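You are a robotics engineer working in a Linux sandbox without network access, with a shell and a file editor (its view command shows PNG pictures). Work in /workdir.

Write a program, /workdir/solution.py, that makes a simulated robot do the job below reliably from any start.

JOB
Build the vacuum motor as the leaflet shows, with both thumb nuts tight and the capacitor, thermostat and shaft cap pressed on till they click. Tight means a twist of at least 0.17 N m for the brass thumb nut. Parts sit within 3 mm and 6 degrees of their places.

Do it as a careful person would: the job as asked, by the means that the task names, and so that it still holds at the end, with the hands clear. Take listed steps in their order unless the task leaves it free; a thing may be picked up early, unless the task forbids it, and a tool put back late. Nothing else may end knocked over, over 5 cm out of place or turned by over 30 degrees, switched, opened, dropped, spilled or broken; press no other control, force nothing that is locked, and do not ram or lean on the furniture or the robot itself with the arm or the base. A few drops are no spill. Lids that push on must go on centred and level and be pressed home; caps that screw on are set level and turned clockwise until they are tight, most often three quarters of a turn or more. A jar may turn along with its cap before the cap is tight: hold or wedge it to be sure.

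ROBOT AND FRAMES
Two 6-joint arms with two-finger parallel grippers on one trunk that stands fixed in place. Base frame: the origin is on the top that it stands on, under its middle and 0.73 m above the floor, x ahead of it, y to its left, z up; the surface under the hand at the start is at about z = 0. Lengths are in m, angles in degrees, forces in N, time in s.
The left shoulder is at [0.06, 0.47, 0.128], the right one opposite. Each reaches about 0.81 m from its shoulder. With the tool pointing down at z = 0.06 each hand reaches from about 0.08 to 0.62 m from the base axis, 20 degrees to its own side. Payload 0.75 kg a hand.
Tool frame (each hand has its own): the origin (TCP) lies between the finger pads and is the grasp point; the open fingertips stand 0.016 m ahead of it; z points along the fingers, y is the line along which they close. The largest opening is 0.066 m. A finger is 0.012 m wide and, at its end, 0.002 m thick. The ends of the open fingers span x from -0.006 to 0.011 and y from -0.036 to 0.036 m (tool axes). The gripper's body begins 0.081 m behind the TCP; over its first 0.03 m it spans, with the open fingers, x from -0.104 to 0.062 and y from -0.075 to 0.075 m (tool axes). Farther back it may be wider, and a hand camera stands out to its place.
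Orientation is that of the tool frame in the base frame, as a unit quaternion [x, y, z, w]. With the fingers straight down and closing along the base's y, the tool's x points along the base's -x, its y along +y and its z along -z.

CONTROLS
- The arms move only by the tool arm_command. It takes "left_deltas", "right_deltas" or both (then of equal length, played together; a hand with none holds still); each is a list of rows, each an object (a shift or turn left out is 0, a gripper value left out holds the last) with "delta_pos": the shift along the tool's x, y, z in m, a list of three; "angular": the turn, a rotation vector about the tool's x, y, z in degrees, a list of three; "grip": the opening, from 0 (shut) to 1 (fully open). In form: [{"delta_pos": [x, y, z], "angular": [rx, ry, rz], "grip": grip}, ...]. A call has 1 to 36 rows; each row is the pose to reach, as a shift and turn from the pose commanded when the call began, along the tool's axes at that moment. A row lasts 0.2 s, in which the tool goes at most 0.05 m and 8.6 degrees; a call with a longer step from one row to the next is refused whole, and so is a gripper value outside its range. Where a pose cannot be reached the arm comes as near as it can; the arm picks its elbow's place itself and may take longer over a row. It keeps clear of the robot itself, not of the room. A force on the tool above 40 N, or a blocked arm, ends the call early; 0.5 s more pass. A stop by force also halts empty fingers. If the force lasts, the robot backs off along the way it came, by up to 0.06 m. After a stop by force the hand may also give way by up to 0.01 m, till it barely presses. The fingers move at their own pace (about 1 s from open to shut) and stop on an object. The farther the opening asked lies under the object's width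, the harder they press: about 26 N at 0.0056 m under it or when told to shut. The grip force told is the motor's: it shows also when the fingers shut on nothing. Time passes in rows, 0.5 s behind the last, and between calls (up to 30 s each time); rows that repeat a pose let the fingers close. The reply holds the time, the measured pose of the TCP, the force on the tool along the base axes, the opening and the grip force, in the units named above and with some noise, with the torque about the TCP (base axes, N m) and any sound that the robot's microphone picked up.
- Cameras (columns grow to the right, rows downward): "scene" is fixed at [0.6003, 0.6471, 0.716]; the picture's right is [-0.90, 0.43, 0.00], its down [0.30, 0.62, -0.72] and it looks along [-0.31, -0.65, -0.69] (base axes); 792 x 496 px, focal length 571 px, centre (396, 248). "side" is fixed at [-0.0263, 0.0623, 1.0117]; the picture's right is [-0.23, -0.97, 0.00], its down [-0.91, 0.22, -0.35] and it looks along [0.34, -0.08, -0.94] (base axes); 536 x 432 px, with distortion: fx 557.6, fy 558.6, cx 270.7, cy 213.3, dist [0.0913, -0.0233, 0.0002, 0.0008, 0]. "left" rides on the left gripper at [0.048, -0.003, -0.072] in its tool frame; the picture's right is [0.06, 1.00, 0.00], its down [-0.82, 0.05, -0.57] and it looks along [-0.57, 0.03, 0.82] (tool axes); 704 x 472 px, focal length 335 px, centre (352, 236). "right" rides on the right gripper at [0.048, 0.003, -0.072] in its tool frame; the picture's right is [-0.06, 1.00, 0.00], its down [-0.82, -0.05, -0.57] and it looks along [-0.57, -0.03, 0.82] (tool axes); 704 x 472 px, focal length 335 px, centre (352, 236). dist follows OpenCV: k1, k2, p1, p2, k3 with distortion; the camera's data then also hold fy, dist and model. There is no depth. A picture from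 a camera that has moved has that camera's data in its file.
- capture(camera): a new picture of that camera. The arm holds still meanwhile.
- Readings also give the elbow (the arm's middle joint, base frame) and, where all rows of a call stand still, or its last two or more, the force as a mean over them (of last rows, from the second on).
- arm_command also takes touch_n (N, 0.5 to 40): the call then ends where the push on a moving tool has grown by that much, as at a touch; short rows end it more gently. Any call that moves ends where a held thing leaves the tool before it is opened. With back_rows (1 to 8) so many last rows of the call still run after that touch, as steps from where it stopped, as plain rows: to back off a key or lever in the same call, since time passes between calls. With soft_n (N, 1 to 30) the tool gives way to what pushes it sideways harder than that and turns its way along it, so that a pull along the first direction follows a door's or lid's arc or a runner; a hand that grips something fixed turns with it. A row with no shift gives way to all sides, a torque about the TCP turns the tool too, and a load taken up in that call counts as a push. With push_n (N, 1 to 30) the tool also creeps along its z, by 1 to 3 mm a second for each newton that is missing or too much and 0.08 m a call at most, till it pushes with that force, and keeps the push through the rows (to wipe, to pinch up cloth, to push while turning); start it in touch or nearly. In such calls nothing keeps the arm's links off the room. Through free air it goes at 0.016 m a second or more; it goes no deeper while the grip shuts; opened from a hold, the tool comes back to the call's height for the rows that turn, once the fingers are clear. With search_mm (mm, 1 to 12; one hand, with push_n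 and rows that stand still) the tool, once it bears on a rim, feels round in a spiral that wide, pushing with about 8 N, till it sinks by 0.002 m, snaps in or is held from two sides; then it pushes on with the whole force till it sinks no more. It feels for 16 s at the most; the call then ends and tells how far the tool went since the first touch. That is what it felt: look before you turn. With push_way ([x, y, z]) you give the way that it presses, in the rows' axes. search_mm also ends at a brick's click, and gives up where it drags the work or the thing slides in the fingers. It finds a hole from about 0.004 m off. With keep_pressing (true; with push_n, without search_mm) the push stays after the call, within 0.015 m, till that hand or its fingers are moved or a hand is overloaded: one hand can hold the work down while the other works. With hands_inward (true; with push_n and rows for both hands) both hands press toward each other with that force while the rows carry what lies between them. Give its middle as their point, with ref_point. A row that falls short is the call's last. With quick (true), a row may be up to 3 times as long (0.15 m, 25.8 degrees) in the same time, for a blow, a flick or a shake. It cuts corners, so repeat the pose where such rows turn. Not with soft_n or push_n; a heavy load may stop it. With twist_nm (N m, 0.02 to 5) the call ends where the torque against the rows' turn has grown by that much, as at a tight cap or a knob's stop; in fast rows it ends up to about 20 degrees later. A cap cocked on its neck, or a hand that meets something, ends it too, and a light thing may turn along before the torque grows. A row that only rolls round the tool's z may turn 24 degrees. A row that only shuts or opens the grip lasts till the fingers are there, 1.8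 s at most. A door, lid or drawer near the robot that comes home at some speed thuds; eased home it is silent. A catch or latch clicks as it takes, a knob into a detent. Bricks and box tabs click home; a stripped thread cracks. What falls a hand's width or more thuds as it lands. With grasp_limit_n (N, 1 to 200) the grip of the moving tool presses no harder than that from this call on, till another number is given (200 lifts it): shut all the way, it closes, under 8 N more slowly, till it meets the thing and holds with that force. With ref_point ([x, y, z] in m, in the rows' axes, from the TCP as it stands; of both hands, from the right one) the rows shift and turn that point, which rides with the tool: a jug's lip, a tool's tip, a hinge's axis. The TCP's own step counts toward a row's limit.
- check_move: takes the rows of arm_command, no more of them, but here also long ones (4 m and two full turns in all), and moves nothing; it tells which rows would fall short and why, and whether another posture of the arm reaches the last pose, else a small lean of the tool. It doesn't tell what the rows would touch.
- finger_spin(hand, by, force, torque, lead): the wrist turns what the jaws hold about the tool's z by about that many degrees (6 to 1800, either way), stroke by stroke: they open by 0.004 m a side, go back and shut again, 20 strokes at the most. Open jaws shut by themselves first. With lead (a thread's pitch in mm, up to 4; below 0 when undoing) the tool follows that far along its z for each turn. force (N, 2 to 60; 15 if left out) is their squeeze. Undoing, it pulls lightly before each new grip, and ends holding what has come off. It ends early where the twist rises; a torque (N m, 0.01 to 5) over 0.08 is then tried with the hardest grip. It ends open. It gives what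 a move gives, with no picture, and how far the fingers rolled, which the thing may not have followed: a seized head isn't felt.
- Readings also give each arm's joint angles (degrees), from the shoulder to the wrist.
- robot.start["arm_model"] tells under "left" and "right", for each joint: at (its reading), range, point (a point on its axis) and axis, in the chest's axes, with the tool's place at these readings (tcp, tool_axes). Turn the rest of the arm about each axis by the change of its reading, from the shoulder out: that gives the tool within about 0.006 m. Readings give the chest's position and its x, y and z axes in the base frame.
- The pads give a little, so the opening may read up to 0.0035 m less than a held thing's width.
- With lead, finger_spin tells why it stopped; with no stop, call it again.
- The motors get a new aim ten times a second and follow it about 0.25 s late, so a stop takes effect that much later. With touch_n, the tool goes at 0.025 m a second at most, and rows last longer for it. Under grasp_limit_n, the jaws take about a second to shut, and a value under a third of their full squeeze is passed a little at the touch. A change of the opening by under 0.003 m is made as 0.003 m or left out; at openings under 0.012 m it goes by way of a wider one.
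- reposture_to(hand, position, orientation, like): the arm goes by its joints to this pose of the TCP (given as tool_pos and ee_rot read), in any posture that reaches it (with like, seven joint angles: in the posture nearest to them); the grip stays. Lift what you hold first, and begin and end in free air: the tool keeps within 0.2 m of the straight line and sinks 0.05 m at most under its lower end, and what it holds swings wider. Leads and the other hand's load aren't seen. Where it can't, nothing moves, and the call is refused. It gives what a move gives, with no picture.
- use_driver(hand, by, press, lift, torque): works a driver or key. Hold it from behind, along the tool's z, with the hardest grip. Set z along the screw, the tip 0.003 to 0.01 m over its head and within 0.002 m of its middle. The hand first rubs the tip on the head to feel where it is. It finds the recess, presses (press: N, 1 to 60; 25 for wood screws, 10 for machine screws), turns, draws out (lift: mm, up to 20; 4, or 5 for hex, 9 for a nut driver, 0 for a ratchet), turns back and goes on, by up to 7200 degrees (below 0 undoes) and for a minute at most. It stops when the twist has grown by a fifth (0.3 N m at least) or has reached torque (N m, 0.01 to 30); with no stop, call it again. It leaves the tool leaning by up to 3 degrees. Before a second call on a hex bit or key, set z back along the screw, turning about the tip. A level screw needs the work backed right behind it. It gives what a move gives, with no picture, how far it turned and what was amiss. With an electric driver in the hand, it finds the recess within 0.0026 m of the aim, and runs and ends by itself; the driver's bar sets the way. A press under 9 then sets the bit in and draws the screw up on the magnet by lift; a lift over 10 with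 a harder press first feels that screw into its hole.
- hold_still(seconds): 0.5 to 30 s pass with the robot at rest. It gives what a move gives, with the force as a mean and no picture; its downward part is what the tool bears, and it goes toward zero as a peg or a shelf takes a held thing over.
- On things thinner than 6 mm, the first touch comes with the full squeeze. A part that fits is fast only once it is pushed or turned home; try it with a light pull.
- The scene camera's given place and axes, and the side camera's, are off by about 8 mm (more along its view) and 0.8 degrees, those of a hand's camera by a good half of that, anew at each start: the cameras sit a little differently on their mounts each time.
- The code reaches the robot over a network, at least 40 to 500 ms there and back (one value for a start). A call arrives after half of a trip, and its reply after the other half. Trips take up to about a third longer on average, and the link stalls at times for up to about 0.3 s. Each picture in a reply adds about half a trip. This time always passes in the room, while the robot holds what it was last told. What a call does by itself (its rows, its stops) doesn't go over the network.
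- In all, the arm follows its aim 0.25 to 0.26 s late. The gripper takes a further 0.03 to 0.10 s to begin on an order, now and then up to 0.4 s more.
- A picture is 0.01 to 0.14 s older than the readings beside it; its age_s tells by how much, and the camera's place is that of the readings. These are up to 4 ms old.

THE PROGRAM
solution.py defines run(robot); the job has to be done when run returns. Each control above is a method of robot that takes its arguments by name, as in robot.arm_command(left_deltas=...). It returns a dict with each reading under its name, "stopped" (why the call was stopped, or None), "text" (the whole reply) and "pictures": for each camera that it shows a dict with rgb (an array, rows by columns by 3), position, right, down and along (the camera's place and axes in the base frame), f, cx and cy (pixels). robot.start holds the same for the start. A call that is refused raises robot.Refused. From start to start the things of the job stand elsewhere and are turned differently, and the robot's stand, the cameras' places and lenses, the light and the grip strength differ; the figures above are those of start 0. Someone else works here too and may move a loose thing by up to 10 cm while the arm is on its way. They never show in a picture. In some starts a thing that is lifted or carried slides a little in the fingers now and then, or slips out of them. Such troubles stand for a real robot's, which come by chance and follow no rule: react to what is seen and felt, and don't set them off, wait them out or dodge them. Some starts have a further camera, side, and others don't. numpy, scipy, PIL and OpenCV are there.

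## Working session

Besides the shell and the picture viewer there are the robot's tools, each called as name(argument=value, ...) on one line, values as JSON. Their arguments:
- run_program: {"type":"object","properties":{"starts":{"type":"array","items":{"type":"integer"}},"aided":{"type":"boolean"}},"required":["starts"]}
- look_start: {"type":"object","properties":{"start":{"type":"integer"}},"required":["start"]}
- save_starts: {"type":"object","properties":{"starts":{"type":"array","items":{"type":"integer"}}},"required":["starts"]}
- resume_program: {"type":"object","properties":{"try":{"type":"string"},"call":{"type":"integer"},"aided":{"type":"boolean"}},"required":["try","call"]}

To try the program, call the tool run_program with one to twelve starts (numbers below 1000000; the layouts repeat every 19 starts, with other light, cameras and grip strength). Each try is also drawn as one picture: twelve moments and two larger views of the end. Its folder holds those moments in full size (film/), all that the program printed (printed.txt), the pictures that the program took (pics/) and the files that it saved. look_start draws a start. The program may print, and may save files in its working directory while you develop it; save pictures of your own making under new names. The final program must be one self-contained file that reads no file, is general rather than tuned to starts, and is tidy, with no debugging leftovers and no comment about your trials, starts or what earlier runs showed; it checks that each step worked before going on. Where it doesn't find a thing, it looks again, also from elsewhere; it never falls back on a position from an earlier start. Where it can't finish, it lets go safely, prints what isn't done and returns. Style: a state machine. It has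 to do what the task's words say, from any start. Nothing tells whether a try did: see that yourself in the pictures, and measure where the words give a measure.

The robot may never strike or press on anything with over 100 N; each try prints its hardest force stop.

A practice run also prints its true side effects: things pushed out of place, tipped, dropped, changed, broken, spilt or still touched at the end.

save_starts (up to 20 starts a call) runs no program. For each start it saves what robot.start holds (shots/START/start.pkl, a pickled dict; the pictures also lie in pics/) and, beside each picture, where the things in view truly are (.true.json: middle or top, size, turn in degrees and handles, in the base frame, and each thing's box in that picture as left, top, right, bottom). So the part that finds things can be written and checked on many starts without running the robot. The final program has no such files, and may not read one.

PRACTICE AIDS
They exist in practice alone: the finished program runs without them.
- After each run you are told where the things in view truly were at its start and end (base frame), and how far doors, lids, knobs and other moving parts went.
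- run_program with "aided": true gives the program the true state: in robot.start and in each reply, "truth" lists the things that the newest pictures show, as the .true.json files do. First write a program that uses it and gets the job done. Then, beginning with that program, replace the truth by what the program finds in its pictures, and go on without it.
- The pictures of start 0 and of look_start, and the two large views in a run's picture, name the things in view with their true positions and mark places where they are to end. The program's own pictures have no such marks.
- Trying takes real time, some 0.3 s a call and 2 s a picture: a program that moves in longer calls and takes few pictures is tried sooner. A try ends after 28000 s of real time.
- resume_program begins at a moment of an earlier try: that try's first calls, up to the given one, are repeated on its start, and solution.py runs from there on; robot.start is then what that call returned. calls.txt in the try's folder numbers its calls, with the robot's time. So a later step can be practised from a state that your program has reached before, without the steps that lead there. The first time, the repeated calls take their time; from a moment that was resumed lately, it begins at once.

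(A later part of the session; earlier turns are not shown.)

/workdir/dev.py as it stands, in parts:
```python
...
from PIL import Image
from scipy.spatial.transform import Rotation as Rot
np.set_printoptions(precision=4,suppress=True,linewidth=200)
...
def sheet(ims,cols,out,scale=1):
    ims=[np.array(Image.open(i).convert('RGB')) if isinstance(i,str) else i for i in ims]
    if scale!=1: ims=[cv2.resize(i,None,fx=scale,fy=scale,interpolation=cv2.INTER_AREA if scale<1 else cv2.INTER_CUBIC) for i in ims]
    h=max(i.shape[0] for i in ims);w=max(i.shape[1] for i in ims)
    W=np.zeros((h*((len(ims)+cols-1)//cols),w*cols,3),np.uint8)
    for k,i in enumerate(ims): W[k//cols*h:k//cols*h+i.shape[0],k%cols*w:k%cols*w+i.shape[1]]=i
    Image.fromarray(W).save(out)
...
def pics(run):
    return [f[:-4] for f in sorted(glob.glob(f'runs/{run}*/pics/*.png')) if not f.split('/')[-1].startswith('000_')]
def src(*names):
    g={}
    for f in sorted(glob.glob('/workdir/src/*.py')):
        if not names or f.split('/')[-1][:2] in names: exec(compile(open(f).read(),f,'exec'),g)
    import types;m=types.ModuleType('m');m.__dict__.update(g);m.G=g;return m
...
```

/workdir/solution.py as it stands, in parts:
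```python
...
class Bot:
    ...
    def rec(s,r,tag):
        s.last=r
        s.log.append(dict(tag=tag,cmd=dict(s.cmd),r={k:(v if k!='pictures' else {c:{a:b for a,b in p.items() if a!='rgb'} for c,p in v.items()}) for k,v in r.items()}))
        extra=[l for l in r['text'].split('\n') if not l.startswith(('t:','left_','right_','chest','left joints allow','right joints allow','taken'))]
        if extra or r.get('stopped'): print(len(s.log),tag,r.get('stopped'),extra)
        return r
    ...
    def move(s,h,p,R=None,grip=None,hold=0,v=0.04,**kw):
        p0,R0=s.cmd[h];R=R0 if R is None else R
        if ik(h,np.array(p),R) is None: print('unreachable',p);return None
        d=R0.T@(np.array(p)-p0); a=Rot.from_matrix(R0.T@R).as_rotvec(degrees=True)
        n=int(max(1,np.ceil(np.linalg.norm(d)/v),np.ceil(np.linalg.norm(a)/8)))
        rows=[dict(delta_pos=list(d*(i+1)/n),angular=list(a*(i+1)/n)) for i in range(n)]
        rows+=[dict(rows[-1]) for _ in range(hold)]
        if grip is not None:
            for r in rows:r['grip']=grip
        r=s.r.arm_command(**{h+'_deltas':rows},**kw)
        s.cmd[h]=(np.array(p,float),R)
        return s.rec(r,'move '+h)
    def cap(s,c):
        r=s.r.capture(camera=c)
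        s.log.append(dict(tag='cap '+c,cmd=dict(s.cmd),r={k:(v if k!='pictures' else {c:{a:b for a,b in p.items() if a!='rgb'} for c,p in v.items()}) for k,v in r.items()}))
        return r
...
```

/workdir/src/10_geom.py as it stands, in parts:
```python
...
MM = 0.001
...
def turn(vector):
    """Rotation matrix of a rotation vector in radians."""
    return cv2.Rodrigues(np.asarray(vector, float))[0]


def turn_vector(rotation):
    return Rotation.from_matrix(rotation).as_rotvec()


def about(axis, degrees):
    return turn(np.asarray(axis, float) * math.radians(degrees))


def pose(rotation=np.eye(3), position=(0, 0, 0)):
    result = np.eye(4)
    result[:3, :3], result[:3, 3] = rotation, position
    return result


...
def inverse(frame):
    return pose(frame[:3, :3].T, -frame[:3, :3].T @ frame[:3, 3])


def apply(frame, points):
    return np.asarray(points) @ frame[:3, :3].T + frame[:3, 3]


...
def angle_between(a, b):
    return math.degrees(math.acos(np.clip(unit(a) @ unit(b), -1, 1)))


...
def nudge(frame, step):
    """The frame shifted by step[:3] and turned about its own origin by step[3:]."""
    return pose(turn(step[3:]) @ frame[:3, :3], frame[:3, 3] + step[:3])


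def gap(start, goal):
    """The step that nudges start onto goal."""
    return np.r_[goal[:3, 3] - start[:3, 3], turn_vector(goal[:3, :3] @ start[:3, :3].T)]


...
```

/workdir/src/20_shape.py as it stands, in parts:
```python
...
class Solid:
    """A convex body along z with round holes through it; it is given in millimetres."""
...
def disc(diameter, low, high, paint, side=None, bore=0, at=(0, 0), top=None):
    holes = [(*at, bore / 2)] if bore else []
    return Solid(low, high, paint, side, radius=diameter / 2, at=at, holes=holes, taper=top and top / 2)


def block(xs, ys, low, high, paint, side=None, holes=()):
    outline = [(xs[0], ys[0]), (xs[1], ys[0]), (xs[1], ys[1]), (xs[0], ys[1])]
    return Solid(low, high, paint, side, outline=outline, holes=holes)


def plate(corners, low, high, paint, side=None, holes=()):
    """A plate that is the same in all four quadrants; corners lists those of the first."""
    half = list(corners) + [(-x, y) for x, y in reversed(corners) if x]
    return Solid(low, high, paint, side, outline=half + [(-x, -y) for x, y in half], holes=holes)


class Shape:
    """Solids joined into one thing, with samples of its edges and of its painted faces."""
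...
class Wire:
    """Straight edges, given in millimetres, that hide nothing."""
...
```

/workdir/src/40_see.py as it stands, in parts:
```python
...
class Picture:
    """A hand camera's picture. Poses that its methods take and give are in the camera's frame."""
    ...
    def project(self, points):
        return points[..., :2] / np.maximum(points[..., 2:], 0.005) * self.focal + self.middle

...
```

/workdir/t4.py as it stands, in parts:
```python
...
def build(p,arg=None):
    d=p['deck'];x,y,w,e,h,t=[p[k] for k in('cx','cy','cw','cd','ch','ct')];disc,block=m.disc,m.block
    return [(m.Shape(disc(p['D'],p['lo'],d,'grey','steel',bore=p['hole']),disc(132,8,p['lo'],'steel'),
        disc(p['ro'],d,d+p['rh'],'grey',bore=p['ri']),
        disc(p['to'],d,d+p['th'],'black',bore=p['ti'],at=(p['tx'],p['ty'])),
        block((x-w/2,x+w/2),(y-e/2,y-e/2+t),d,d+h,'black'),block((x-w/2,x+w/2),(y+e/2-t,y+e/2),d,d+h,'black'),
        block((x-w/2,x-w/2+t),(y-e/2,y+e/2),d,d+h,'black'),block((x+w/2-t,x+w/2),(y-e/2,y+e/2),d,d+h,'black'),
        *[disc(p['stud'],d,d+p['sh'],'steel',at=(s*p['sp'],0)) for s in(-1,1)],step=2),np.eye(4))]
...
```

View /workdir/v/a.png

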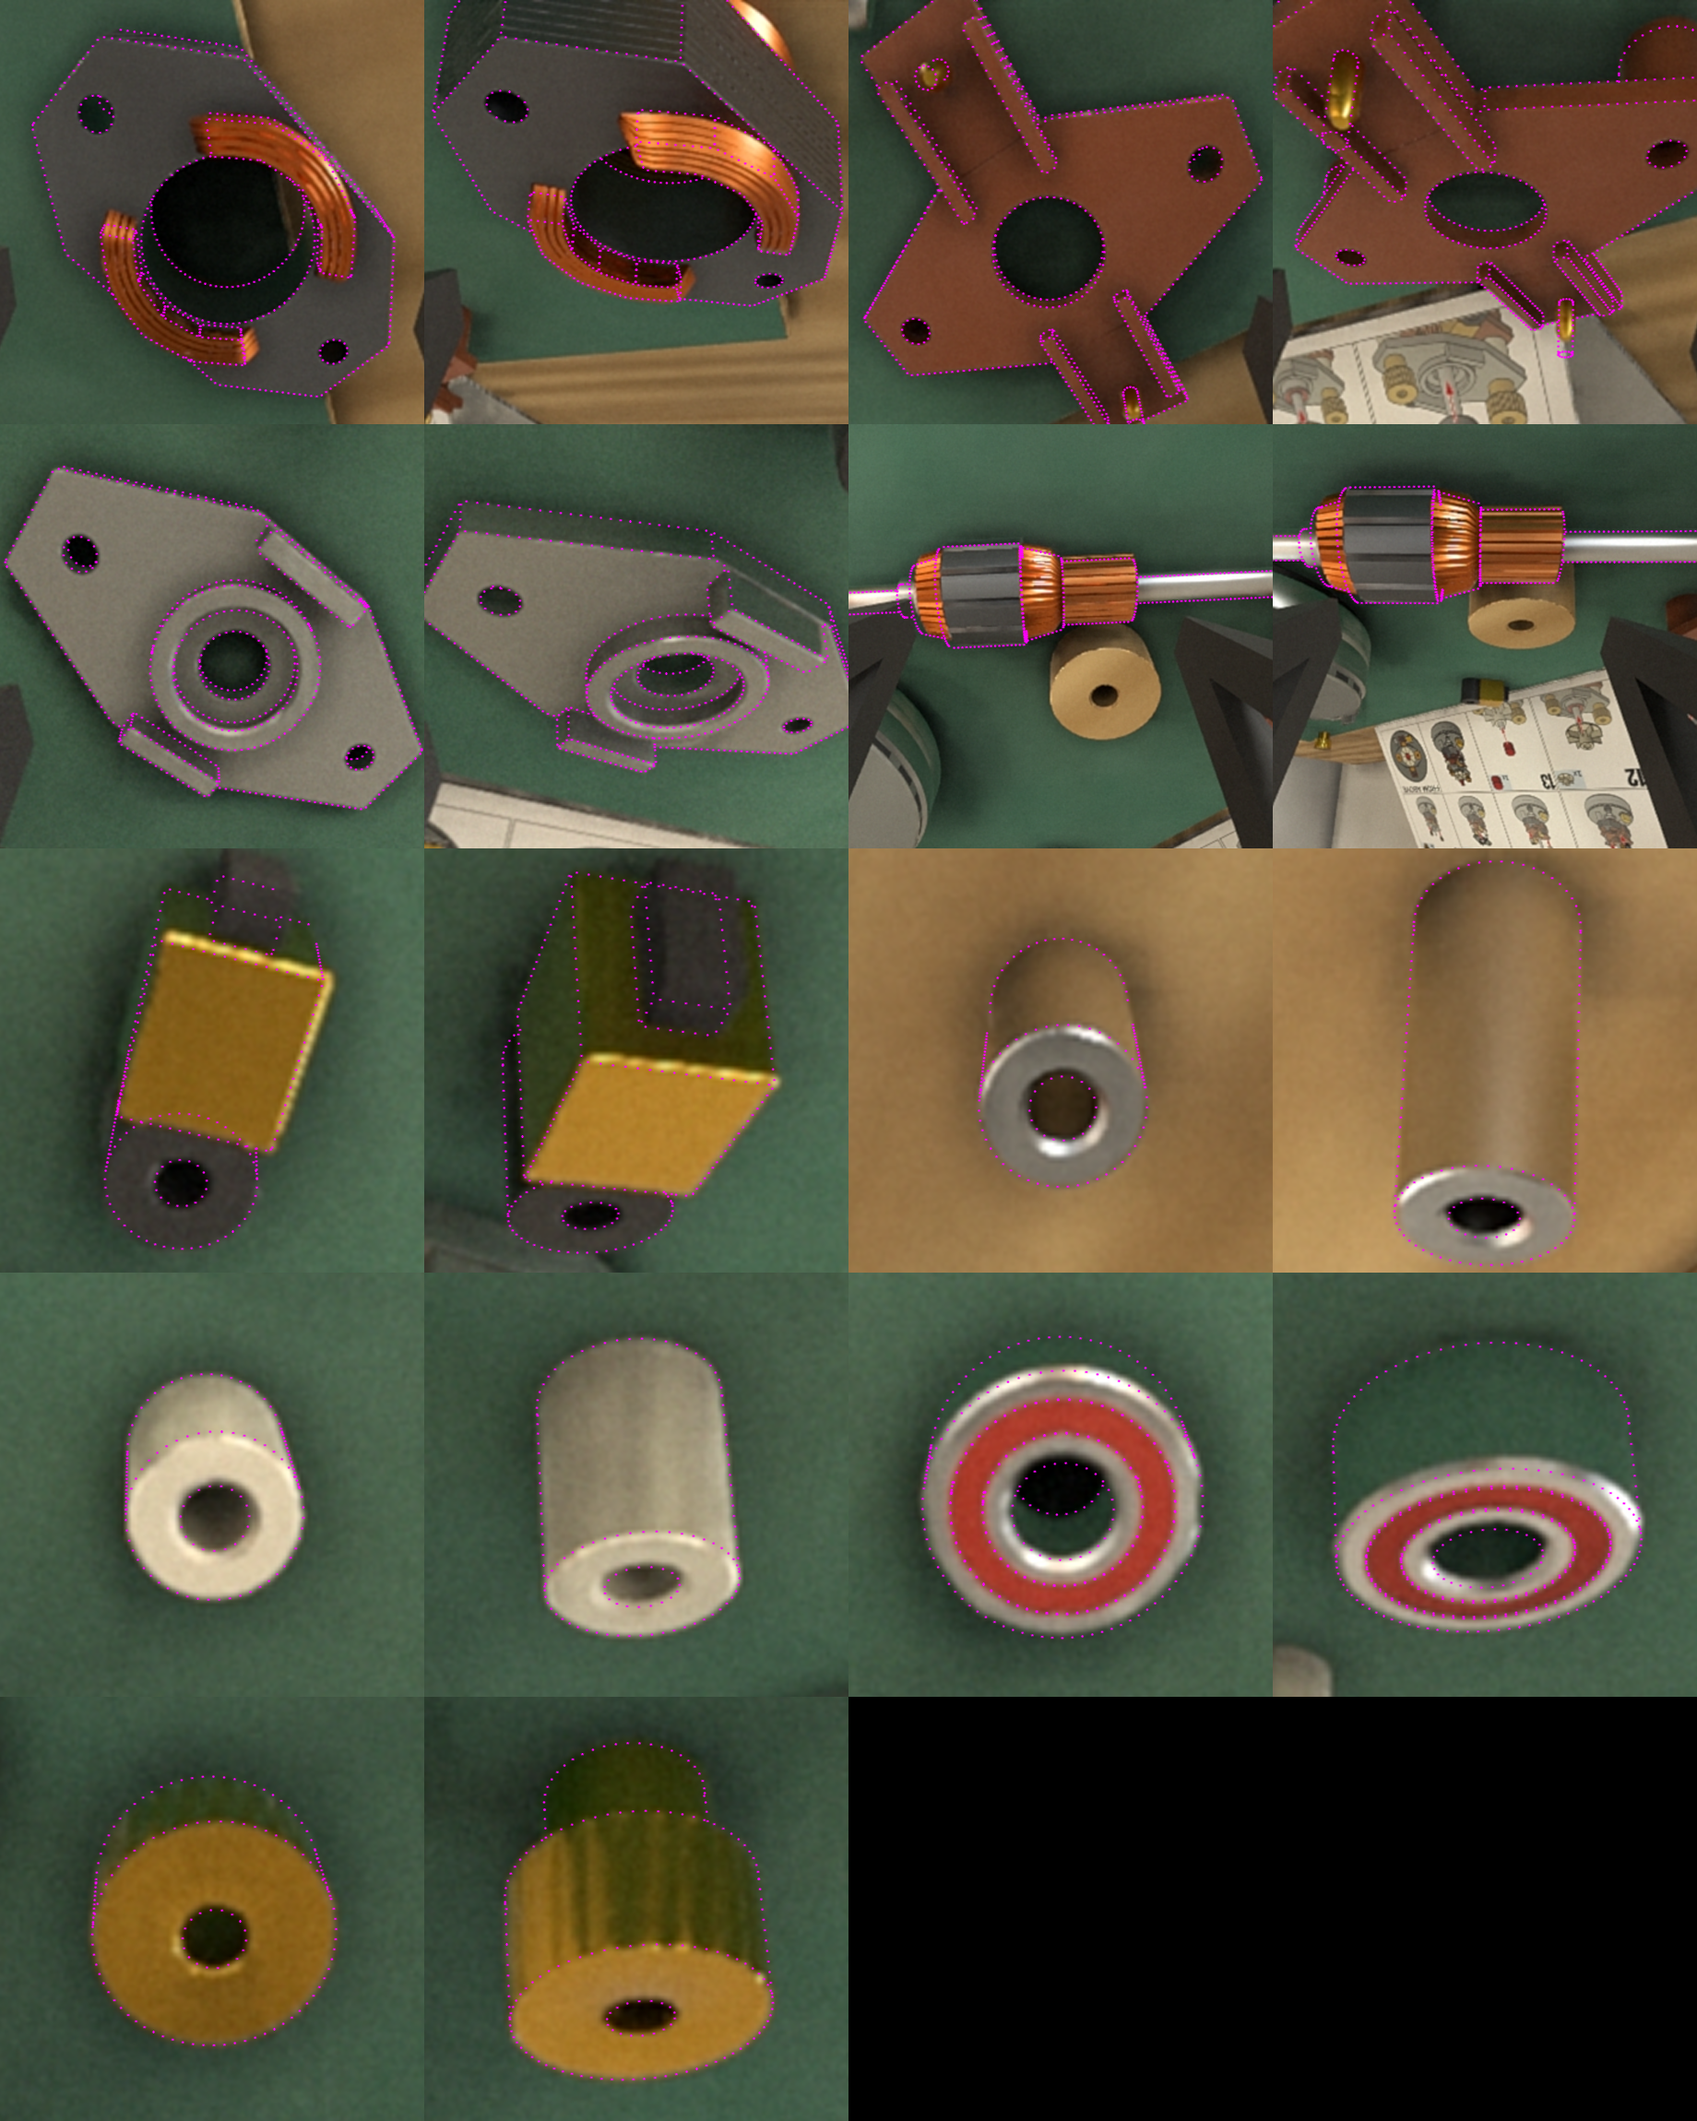

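```bash
cd /workdir
cat > src/30_parts.py <<'EOF'
# ---------------------------------------------------------------- the parts, measured in millimetres

STUD, PIN, DECK = 38, 42.5, 42
STUD_HOLES = [(-STUD, 0, 3.4), (STUD, 0, 3.4)]


def frame_of_blocks(x, y, width, depth, wall, low, high, paint):
    left, right, near, far = x - width / 2, x + width / 2, y - depth / 2, y + depth / 2
    return [block(xs, ys, low, high, paint) for xs, ys in (
        ((left, right), (near, near + wall)), ((left, right), (far - wall, far)),
        ((left, left + wall), (near, far)), ((right - wall, right), (near, far)))]


def windings(low, high):
    pieces = []
    for middle in (90, 270):
        angles = np.radians(middle + np.linspace(-55, 55, 5))
        for a, b in zip(angles, angles[1:]):
            corners = [(r * math.cos(t), r * math.sin(t)) for r, t in ((20.8, a), (27.8, a), (27.8, b), (20.8, b))]
            pieces.append(Solid(low, high, "copper", outline=corners))
    return pieces


def span(sign, a, b):
    return sorted((sign * a, sign * b))


SIDES = (-1, 1)
HOUSING = Shape(
    disc(128, 36, DECK, "grey", "steel", bore=9.7), disc(132, 8, 36, "steel"),
    disc(35.8, DECK, DECK + 4.8, "grey", bore=26.8),
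    disc(22.7, DECK, DECK + 5.7, "black", bore=16.6, at=(27, -42)),
    *frame_of_blocks(-26, -41, 26.3, 19.3, 2.8, DECK, DECK + 5.8, "black"),
    *[disc(5.2, DECK, 157, "steel", at=(s * STUD, 0)) for s in SIDES], step=2)
THERMOSTAT = Shape(disc(15.6, 0, 17, "black"), disc(15.6, 17, 22, "steel"), step=1)
CAPACITOR = Shape(block((-10, 10), (-6.5, 6.5), 0, 22, "yellow"), step=1)
BEARING = Shape(disc(26, 0, 11.8, "steel", bore=21), disc(21, 0.1, 11.7, "red", bore=15),
                disc(15, 0, 11.8, "steel", bore=9.6), step=1)
SPACER = Shape(disc(16, 0, 32, "steel", bore=6.5), step=1)
COIL = Shape(plate([(46, 11), (24.7, 27.7)], 6.5, 29.5, "iron", holes=STUD_HOLES + [(0, 0, 19.5)]),
             *windings(0, 6.5), *windings(29.5, 36))
ARMATURE = Shape(
    disc(9, 0, 22, "steel"), disc(13, 22, 29, "steel"), disc(25, 29, 39, "copper", top=31), disc(35.6, 39, 67, "iron"),
    disc(32.5, 67, 80.6, "copper", top=26), disc(22.3, 80.6, 105.7, "copper"), disc(9, 105.7, 160, "steel"))
PLATE = Shape(
    plate([(47, 9), (14, 24.1)], 15, 20, "brown", holes=STUD_HOLES + [(0, 0, 12.75)]),
    *[block((-12.1, 12.1), span(s, 20, 52), 15, 20, "brown") for s in SIDES],
    *[block(span(t, 8.5, 11.7), span(s, 16.2, 46), 20, 24.4, "brown") for s in SIDES for t in SIDES],
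    *[disc(3.8, 20, 34, "brass", at=(0, s * PIN)) for s in SIDES],
    *[disc(16, 0, 15, "brown", at=(s * STUD, 0), bore=6.8) for s in SIDES])
BRUSH = Shape(disc(16, 0, 17.8, "black", bore=5.5), block((-8, 8), (-24.5, -6), 0, 18, "brass"),
              block((-3.2, 3.2), (-29, -24.5), 3, 14, "black"), step=1)
NYLON = Shape(disc(16, 0, 18.6, "white", bore=6.4), step=1)
BRACKET = Shape(
    plate([(49, 10.1), (15, 26.7)], 0, 5.7, "grey", holes=STUD_HOLES + [(0, 0, 7.6)]),
    disc(35.8, 5.7, 10.4, "grey", bore=26.5), *[block((-12, 12), span(s, 21.9, 26.7), 5.7, 13.6, "grey") for s in SIDES])
NUT = Shape(disc(22, 10, 22, "brass", bore=5.8), disc(14.4, 0, 10, "brass", bore=5.8), step=1)
FAN = Shape(disc(50, 0, 2.5, "white", bore=10), disc(20, 2.5, 24, "white", bore=10.5))
CAP = Shape(disc(16, 0, 18, "red"), step=1)
STAND = Shape(disc(40, 0, 26, "wood", bore=10))


EOF
cat > src/50_arm.py <<'EOF'
# ---------------------------------------------------------------- the hand's shape, in its tool frame

OPENING = 0.066
TIP = np.array([2.5, 0, 16]) * MM
FINGER_SECTIONS = [(16, -2.5, 7.5, 0, 2), (-25, -17.5, 21, 4, 22), (-47, -27, 33, 6, 27), (-75, -17, 26, 8, 27)]


def corners(xs, ys, zs):
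    return np.array([(x, y, z) for x in xs for y in ys for z in zs], float) * MM


FINGER = [np.vstack([corners((x0, x1), (y0, y1), [z]) for z, x0, x1, y0, y1 in FINGER_SECTIONS[i:i + 2]]) for i in range(3)]
BODY = [corners((-17, 26), (-77, 77), (-103, -73)), corners((25, 64), (-10, 10), (-92, -71)),
        corners((-36, 28), (-28, 28), (-150, -80)), corners((-36, 36), (-36, 36), (-235, -150)),
        np.vstack([corners([x], (-27, 27), [z]) for x, z in
                   ((-98, -101), (-114, -130), (-70, -148), (-52, -116), (-30, -115), (-30, -140))])]
FINGER_PLANES = ConvexHull(np.vstack(FINGER)).equations
BODY_PLANES = [ConvexHull(piece).equations for piece in BODY]


def finger_points(points, opening):
    return [(points + [0, opening / 2, 0]) * [1, side, 1] for side in SIDES]


def hand_corners(opening):
    return np.vstack(BODY + finger_points(np.vstack(FINGER), opening))


def hand_distances(points, opening):
    """How far points (tool frame) lie outside the fingers and outside the gripper's body."""
    def outside(planes, where):
        return (where @ planes[:, :3].T + planes[:, 3]).max(-1)

    folded = np.stack([points[..., 0], abs(points[..., 1]) - opening / 2, points[..., 2]], -1)
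    return outside(FINGER_PLANES, folded), np.min([outside(planes, points) for planes in BODY_PLANES], 0)


def finger_edges(opening):
    lines = []
    for side in SIDES:
        def at(x, y, z):
            return x, side * (opening / MM / 2 + y), z
        lines += [(at(-2.3, -0.3, 16), at(7.4, -0.3, 16)), (at(-2.3, -0.3, 16), at(-19.8, 4.6, -32.5)),
                  (at(7.4, 1.7, 16), at(14, 15.8, -16.5))]
    return Wire(*lines)


def tool_axes(lean, towards, roll=0):
    """The fingers point down, leant towards a heading; with no roll the camera is under the hand."""
    return about(Z, towards) @ about(Y, 180 - lean) @ about(Z, roll)


# ---------------------------------------------------------------- the arms

class Trouble(Exception):
    """A step went wrong in a way that a new look may mend."""


class Arm:
    """One arm. Joint angles are in degrees as the motors read them; tool poses are true ones."""

    LOWEST = np.array([-165, -95, 25, -150, 14, -168.0])
    HIGHEST = np.array([165, 66, 168, 150, 121, 168.0])
    SAG = np.array([0, -0.85, -0.5, 0, 0.1, 0])
    FRICTION = np.array([0.2, 0.65, 0.45, 0.15, 0.25, 0.25])
    ERROR_SPREAD = np.r_[0.8, 0.8, 1.0, 1.5, 2.5, 1.5, [0.7] * 4, [1.0] * 3, [0.4] * 3]

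    def __init__(self, robot, name):
        self.robot, self.name = robot, name
        model = robot.start["arm_model"][name]
        points = np.array(model["point"])
        upper = points[3] - points[1]
        self.shoulder = np.round(points[1] + robot.start["chest position"], 3)
        self.side = np.sign(self.shoulder[1])
        self.lengths = np.linalg.norm([upper, points[5] - points[3], model["tcp"] - points[5]], axis=1)
        self.bend = model["at"][3] - angle_between(upper, points[5] - points[3])
        self.errors = np.zeros(len(self.ERROR_SPREAD))
        self.friction = self.FRICTION.copy()
        self.read(robot.start)
        self.lose_aim()
        self.nominal_mount = inverse(self.forward(self.joints)) @ Picture(robot.start["pictures"][name]).read
        self.mount = self.nominal_mount

    def forward(self, joints):
        waist, shoulder, elbow, twist, pitch, roll = joints
        base = about(Z, waist)
        fore = base @ about(Y, shoulder + elbow)
        axes = fore @ about(Z, twist) @ about(Y, pitch) @ about(Z, roll)
        links = np.array([(base @ about(Y, shoulder + self.bend))[:, 2], fore[:, 2], axes[:, 2]])
        return pose(axes, self.shoulder + self.lengths @ links)

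    def backward(self, frames):
        """Joint angles for one pose or many; a pose beyond reach gives an elbow below its limit."""
        upper, fore, hand = self.lengths
        wrist = frames[..., :3, 3] - hand * frames[..., :3, 2] - self.shoulder
        reach = np.linalg.norm(wrist, axis=-1)
        waist, slant = np.arctan2(wrist[..., 1], wrist[..., 0]), np.arccos(wrist[..., 2] / reach)
        back = np.arccos(np.clip((upper ** 2 + reach ** 2 - fore ** 2) / (2 * upper * reach), -1, 1))
        ahead = np.arccos(np.clip((fore ** 2 + reach ** 2 - upper ** 2) / (2 * fore * reach), -1, 1))
        arm = Rotation.from_euler("ZY", np.stack([waist, slant + ahead], -1)).as_matrix()
        rest = np.swapaxes(arm, -1, -2) @ frames[..., :3, :3]
        angles = [waist, slant - back, back + ahead, np.arctan2(rest[..., 1, 2], rest[..., 0, 2]),
                  np.arccos(np.clip(rest[..., 2, 2], -1, 1)), np.arctan2(rest[..., 2, 1], -rest[..., 2, 0])]
        return np.degrees(np.stack(angles, -1)) + [0, -self.bend, self.bend, 0, 0, 0]

    def spare(self, joints):
        """How many degrees the joints stay inside their limits."""
        return np.minimum(joints - self.LOWEST, self.HIGHEST - joints).min(-1)

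    def tool_at(self, joints, errors=None):
        """The true pose: the joints have offsets and give under gravity, and the hand sits a little askew."""
        errors = self.errors if errors is None else errors
        upper, fore = np.sin(np.radians([joints[1] + self.bend, joints[1] + joints[2]]))
        hand = math.sin(math.radians(joints[1] + joints[2] + joints[4]))
        give = [0, errors[6] * upper + errors[7] * fore, errors[8] * fore, 0, errors[9] * hand, 0]
        return self.forward(joints + errors[:6] + give) @ pose(turn(np.radians(errors[13:])), errors[10:13] * MM)

    def joints_for(self, tool):
        joints = self.backward(tool)
        for _ in range(3):
            joints = self.backward(tool @ inverse(self.tool_at(joints)) @ self.forward(joints))
        return joints

    def reaches(self, tool, margin=0.0):
        return self.spare(self.joints_for(tool)) > margin

    @property
    def tool(self):
        return self.tool_at(self.joints)

    def read(self, reply):
        axes = Rotation.from_quat(reply[f"{self.name}_ee_rot"]).as_matrix()
        self.joints = self.backward(pose(axes, reply[f"{self.name}_tool_pos"]))
        self.width = reply[f"{self.name}_width"]
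        self.reply = reply

    def lose_aim(self):
        """After a stop the commanded pose is not known: it is taken to lie where the joints rest."""
        self.sag, self.last_way = self.SAG.copy(), np.zeros(6)
        self.aim = self.joints + self.sag

    def send(self, aims, grip=None, **options):
        """Plays joint aims as rows; returns False if the call was cut short."""
        for first in range(0, len(aims), 36):
            back = inverse(self.forward(self.aim))
            rows = []
            for aim in aims[first:first + 36]:
                step = back @ self.forward(aim)
                rows.append({"delta_pos": step[:3, 3].tolist(), "angular": np.degrees(turn_vector(step[:3, :3])).tolist()})
                if grip is not None:
                    rows[-1]["grip"] = float(np.clip(grip / OPENING, 0, 1))
            self.read(self.robot.arm_command(**{f"{self.name}_deltas": rows}, **options))
            self.aim = aim
            if self.reply["stopped"] or "out of reach" in self.reply["text"]:
                self.lose_aim()
                return False
        return True

    def rows_between(self, start, end, pace):
        samples = [self.forward(start + share * (end - start)) for share in np.linspace(0, 1, 9)]
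        steps = np.array([gap(a, b) for a, b in zip(samples, samples[1:])])
        shifts, turns = (8 * np.linalg.norm(part, axis=1).max() for part in (steps[:, :3], steps[:, 3:]))
        count = math.ceil(max(shifts / pace, math.degrees(turns) / 7.8, abs(end - start).max() / 14, 1))
        return [start + (end - start) * (row + 1) / count for row in range(count)]

    def follow(self, path, pace=0.04, grip=None, free=True, **options):
        """Goes through joint readings, aiming past each by what sag and friction will hold back."""
        aims, aim, at, way = [], self.aim, self.joints, np.zeros(6)
        for joints in path:
            way = np.where(abs(joints - at) > 0.025, np.sign(joints - at), 0)
            lead = self.sag + way * self.friction
            if abs(joints - at).max() > 1.5 and abs(at + lead - aim).max() > 0.3:
                aims += self.rows_between(aim, at + lead, 0.04)
                aim = at + lead
            aims += self.rows_between(aim, joints + lead, pace if abs(joints - at).max() > 1.5 else 0.04)
            aim, before, at = joints + lead, at, joints
        start = self.joints
        whole = self.send(aims + [aim], grip, **options)
        if whole and free:
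            self.learn(way, self.joints - before, abs(at - start).max() > 4)
        return whole

    def learn(self, way, moved, far):
        """Updates sag and friction from where the joints came to rest."""
        excess = self.aim - self.joints - self.sag - way * self.friction
        went = way * moved > 0.04
        excess = np.where(went | (way * excess > 0), excess, 0) * (1.0 if far else 0.7)
        share = np.where((way == -self.last_way) & (not far), 0.5, 0)
        self.sag = np.clip(self.sag + (1 - share) * excess, self.SAG - 2.5, self.SAG + 2.5)
        self.friction = np.clip(self.friction + share * way * excess, 0.3 * self.FRICTION, 2.5 * self.FRICTION)
        self.last_way = np.where(went, way, self.last_way * (not far))

    def line(self, goal):
        """Joint readings along the straight way to a pose."""
        start = self.tool
        step = gap(start, goal)
        count = math.ceil(max(np.linalg.norm(step[:3]) / 0.015, np.linalg.norm(step[3:]) / 0.1, 1))
        path = [self.joints_for(nudge(start, step * (k + 1) / count)) for k in range(count)]
        if min(self.spare(joints) for joints in path) < -6 or abs(np.diff([self.joints] + path, axis=0)).max() > 40:
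            raise Trouble("the way is out of reach")
        return path

    def glide(self, goal, **options):
        return self.follow(self.line(goal), **options)

    def grip(self, opening, **options):
        self.send([self.aim], opening, **options)

    def look(self):
        picture = Picture(self.robot.capture(camera=self.name)["pictures"][self.name])
        self.joints = self.backward(picture.read @ inverse(self.nominal_mount))
        picture.joints = self.joints
        return picture

    def mask_fingers(self, picture):
        for piece in FINGER:
            for points in finger_points(piece, self.width):
                pixels = picture.project(apply(inverse(self.mount), points))
                cv2.fillConvexPoly(picture.free, cv2.convexHull(np.round(pixels).astype(np.int32)), 0)
        picture.free = cv2.erode(picture.free, np.ones((7, 7), np.uint8))
        return picture


EOF
sed -i 's/^from scipy.spatial.transform/from scipy.spatial import ConvexHull\nfrom scipy.spatial.transform/' src/10_geom.py
cat > build.sh <<'EOF'
#!/bin/bash
# build.sh [extra files]: concatenates src and extras into solution.py
cd /workdir; cat src/*.py "$@" > solution.py; python3 -m py_compile solution.py && wc -l solution.py
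EOF
chmod +x build.sh
cat > exp.py <<'EOF'
import pickle
def run(robot):
    arms=[Arm(robot,n) for n in('left','right')];log=[]
    def shot(a,tag):
        p=a.look();log.append((a.name,tag,a.joints,a.width))
    for a in arms[::-1]:
        s=a.side
        a.follow([a.joints_for(pose(tool_axes(10,-s*30),(.28,s*.3,.25))),a.joints_for(pose(tool_axes(0,0),(.25,s*.42,.25)))])
    for a in arms:
        s=a.side
        for (x,y,z,lean,to) in[(.24,.42,.22,-10,0),(.37,.40,.22,-5,0),(.37,.2,.23,0,0),(.33,.07,.23,5,0),(.22,.05,.23,0,0),(.11,.06,.22,0,0),(.11,.24,.22,-5,0),(.24,.24,.22,-10,0)]:
            T=pose(tool_axes(lean,to),(x,s*y,z))
            print(a.name,x,y,a.spare(a.joints_for(T)))
            if not a.follow([a.joints_for(T)]): print(a.reply['text'])
            shot(a,'survey')
        a.grip(.033);shot(a,'half')
        a.follow([a.joints_for(pose(tool_axes(0,0),(.25,s*.42,.25)))],grip=.066)
    pickle.dump(log,open('log.pkl','wb'))
EOF
./build.sh exp.py
```

```text
756 solution.py
```

run_program(starts=[0,1])

```text
start 0: the program ran to its end; ended at 50 s after 40 calls; force stops 0; side effects: none; picture: runs/006_start0/film.png
truly, at the start (base frame, m): motor housing middle [0.32, -0.01, 0.092], turned -90.0 degrees; ball bearing middle [0.201, 0.069, 0.006], turned 59.0 degrees; ball bearing middle [0.335, -0.269, 0.018], turned -4.0 degrees; long steel spacer middle [0.164, 0.183, 0.016], turned -170.0 degrees; short nylon spacer middle [0.385, -0.265, 0.022], turned 82.0 degrees; long steel spacer middle [0.225, 0.331, 0.028], turned 29.0 degrees; short nylon spacer middle [0.205, -0.022, 0.008], turned 90.0 degrees; field coil middle [0.38, 0.355, 0.03], turned -152.0 degrees; armature middle [0.347, 0.14, 0.03], turned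 137.0 degrees; brush plate middle [0.46, 0.205, 0.029], turned -90.0 degrees; carbon brush middle [0.367, -0.181, 0.021], turned -65.0 degrees; carbon brush middle [0.482, 0.014, 0.021], turned 124.0 degrees; end bracket middle [0.435, -0.16, 0.019], turned -90.0 degrees; cooling fan middle [0.368, -0.362, 0.024], turned 114.0 degrees; brass thumb nut middle [0.44, -0.28, 0.023], turned -44.0 degrees; brass thumb nut middle [0.495, -0.297, 0.023], turned 94.0 degrees
truly, at the end (base frame, m): motor housing middle [0.32, -0.01, 0.092], turned -90.0 degrees; ball bearing middle [0.201, 0.069, 0.006], turned 59.0 degrees; ball bearing middle [0.335, -0.269, 0.018], turned -4.0 degrees; long steel spacer middle [0.164, 0.183, 0.016], turned -170.0 degrees; short nylon spacer middle [0.385, -0.265, 0.022], turned 82.0 degrees; long steel spacer middle [0.225, 0.331, 0.028], turned 29.0 degrees; short nylon spacer middle [0.205, -0.022, 0.008], turned 90.0 degrees; field coil middle [0.38, 0.355, 0.03], turned -152.0 degrees; armature middle [0.347, 0.14, 0.03], turned 137.0 degrees; brush plate middle [0.46, 0.205, 0.029], turned -90.0 degrees; carbon brush middle [0.367, -0.181, 0.021], turned -65.0 degrees; carbon brush middle [0.482, 0.014, 0.021], turned 124.0 degrees; end bracket middle [0.435, -0.16, 0.019], turned -90.0 degrees; cooling fan middle [0.368, -0.362, 0.024], turned 114.0 degrees; brass thumb nut middle [0.44, -0.28, 0.023], turned -44.0 degrees; brass thumb nut middle [0.495, -0.297, 0.023], turned 94.0 degrees
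left 0.24 0.42 22.53248311897903
left 0.37 0.4 28.56989167179448
left 0.37 0.2 27.763154043270987
left 0.33 0.07 23.722815186472303
left 0.22 0.05 24.09140690889282
left 0.11 0.06 29.557005441483156
left 0.11 0.24 31.29089571649142
left 0.24 0.24 27.37794944665532
right 0.24 0.42 22.537002678807212
right 0.37 0.4 28.57074310817906
right 0.37 0.2 27.759885460318188
right 0.33 0.07 23.713602985508658
right 0.22 0.05 24.085134115902918
right 0.11 0.06 29.554039505186097
right 0.11 0.24 31.294928772911717
right 0.24 0.24 27.379628740348352

start 1: the program ran to its end; ended at 47 s after 40 calls; force stops 0; side effects: none; picture: runs/006_start1/film.png
truly, at the start (base frame, m): motor housing middle [0.27, -0.01, 0.092], turned -90.0 degrees; ball bearing middle [0.158, -0.193, 0.013], turned -160.0 degrees; ball bearing middle [0.155, -0.026, 0.012], turned 162.0 degrees; long steel spacer middle [0.238, 0.392, 0.016], turned 98.0 degrees; short nylon spacer middle [0.155, -0.247, 0.01], turned -107.0 degrees; long steel spacer middle [0.132, 0.336, 0.016], turned -179.0 degrees; short nylon spacer middle [0.366, -0.295, 0.022], turned -13.0 degrees; field coil middle [0.341, 0.307, 0.03], turned -19.0 degrees; armature middle [0.442, 0.053, 0.031], turned 163.0 degrees; brush plate middle [0.41, 0.205, 0.029], turned -90.0 degrees; carbon brush middle [0.454, -0.006, 0.021], turned -5.0 degrees; carbon brush middle [0.306, -0.125, 0.021], turned -165.0 degrees; end bracket middle [0.405, -0.118, 0.019], turned -73.0 degrees; cooling fan middle [0.298, -0.389, 0.024], turned 42.0 degrees; brass thumb nut middle [0.225, -0.169, 0.023], turned 87.0 degrees; brass thumb nut middle [0.411, -0.25, 0.023], turned -48.0 degrees
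truly, at the end (base frame, m): motor housing middle [0.27, -0.01, 0.092], turned -90.0 degrees; ball bearing middle [0.158, -0.193, 0.013], turned -160.0 degrees; ball bearing middle [0.155, -0.026, 0.012], turned 162.0 degrees; long steel spacer middle [0.238, 0.392, 0.016], turned 98.0 degrees; short nylon spacer middle [0.155, -0.247, 0.01], turned -107.0 degrees; long steel spacer middle [0.132, 0.336, 0.016], turned -179.0 degrees; short nylon spacer middle [0.366, -0.295, 0.022], turned -13.0 degrees; field coil middle [0.341, 0.307, 0.03], turned -19.0 degrees; armature middle [0.442, 0.053, 0.031], turned 163.0 degrees; brush plate middle [0.41, 0.205, 0.029], turned -90.0 degrees; carbon brush middle [0.454, -0.006, 0.021], turned -5.0 degrees; carbon brush middle [0.306, -0.125, 0.021], turned -165.0 degrees; end bracket middle [0.405, -0.118, 0.019], turned -73.0 degrees; cooling fan middle [0.298, -0.389, 0.024], turned 42.0 degrees; brass thumb nut middle [0.225, -0.169, 0.023], turned 87.0 degrees; brass thumb nut middle [0.411, -0.25, 0.023], turned -48.0 degrees
left 0.24 0.42 22.5320708673011
left 0.37 0.4 28.57057738745098
left 0.37 0.2 27.765002666132332
left 0.33 0.07 23.726376402654935
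left 0.22 0.05 24.094135778259854
left 0.11 0.06 29.558756124025834
left 0.11 0.24 31.29068562443004
left 0.24 0.24 27.378398870340988
right 0.24 0.42 22.533821214711907
right 0.37 0.4 28.568241013757955
right 0.37 0.2 27.75770719723883
right 0.33 0.07 23.711393663518663
right 0.22 0.05 24.082995646111698
right 0.11 0.06 29.55184619953546
right 0.11 0.24 31.291904289578866
right 0.24 0.24 27.377034289047828
```

```bash
cd /workdir; ls runs; python3 -c "
from dev import *
F=pics('006');print(len(F))
sheet([f+'.png' for f in F[:8]+F[9:17]],4,'v/a.png',0.65)
"
```

```text
002_start0
003_start0
004_start0
005_start1
006_start0
006_start1
36
```

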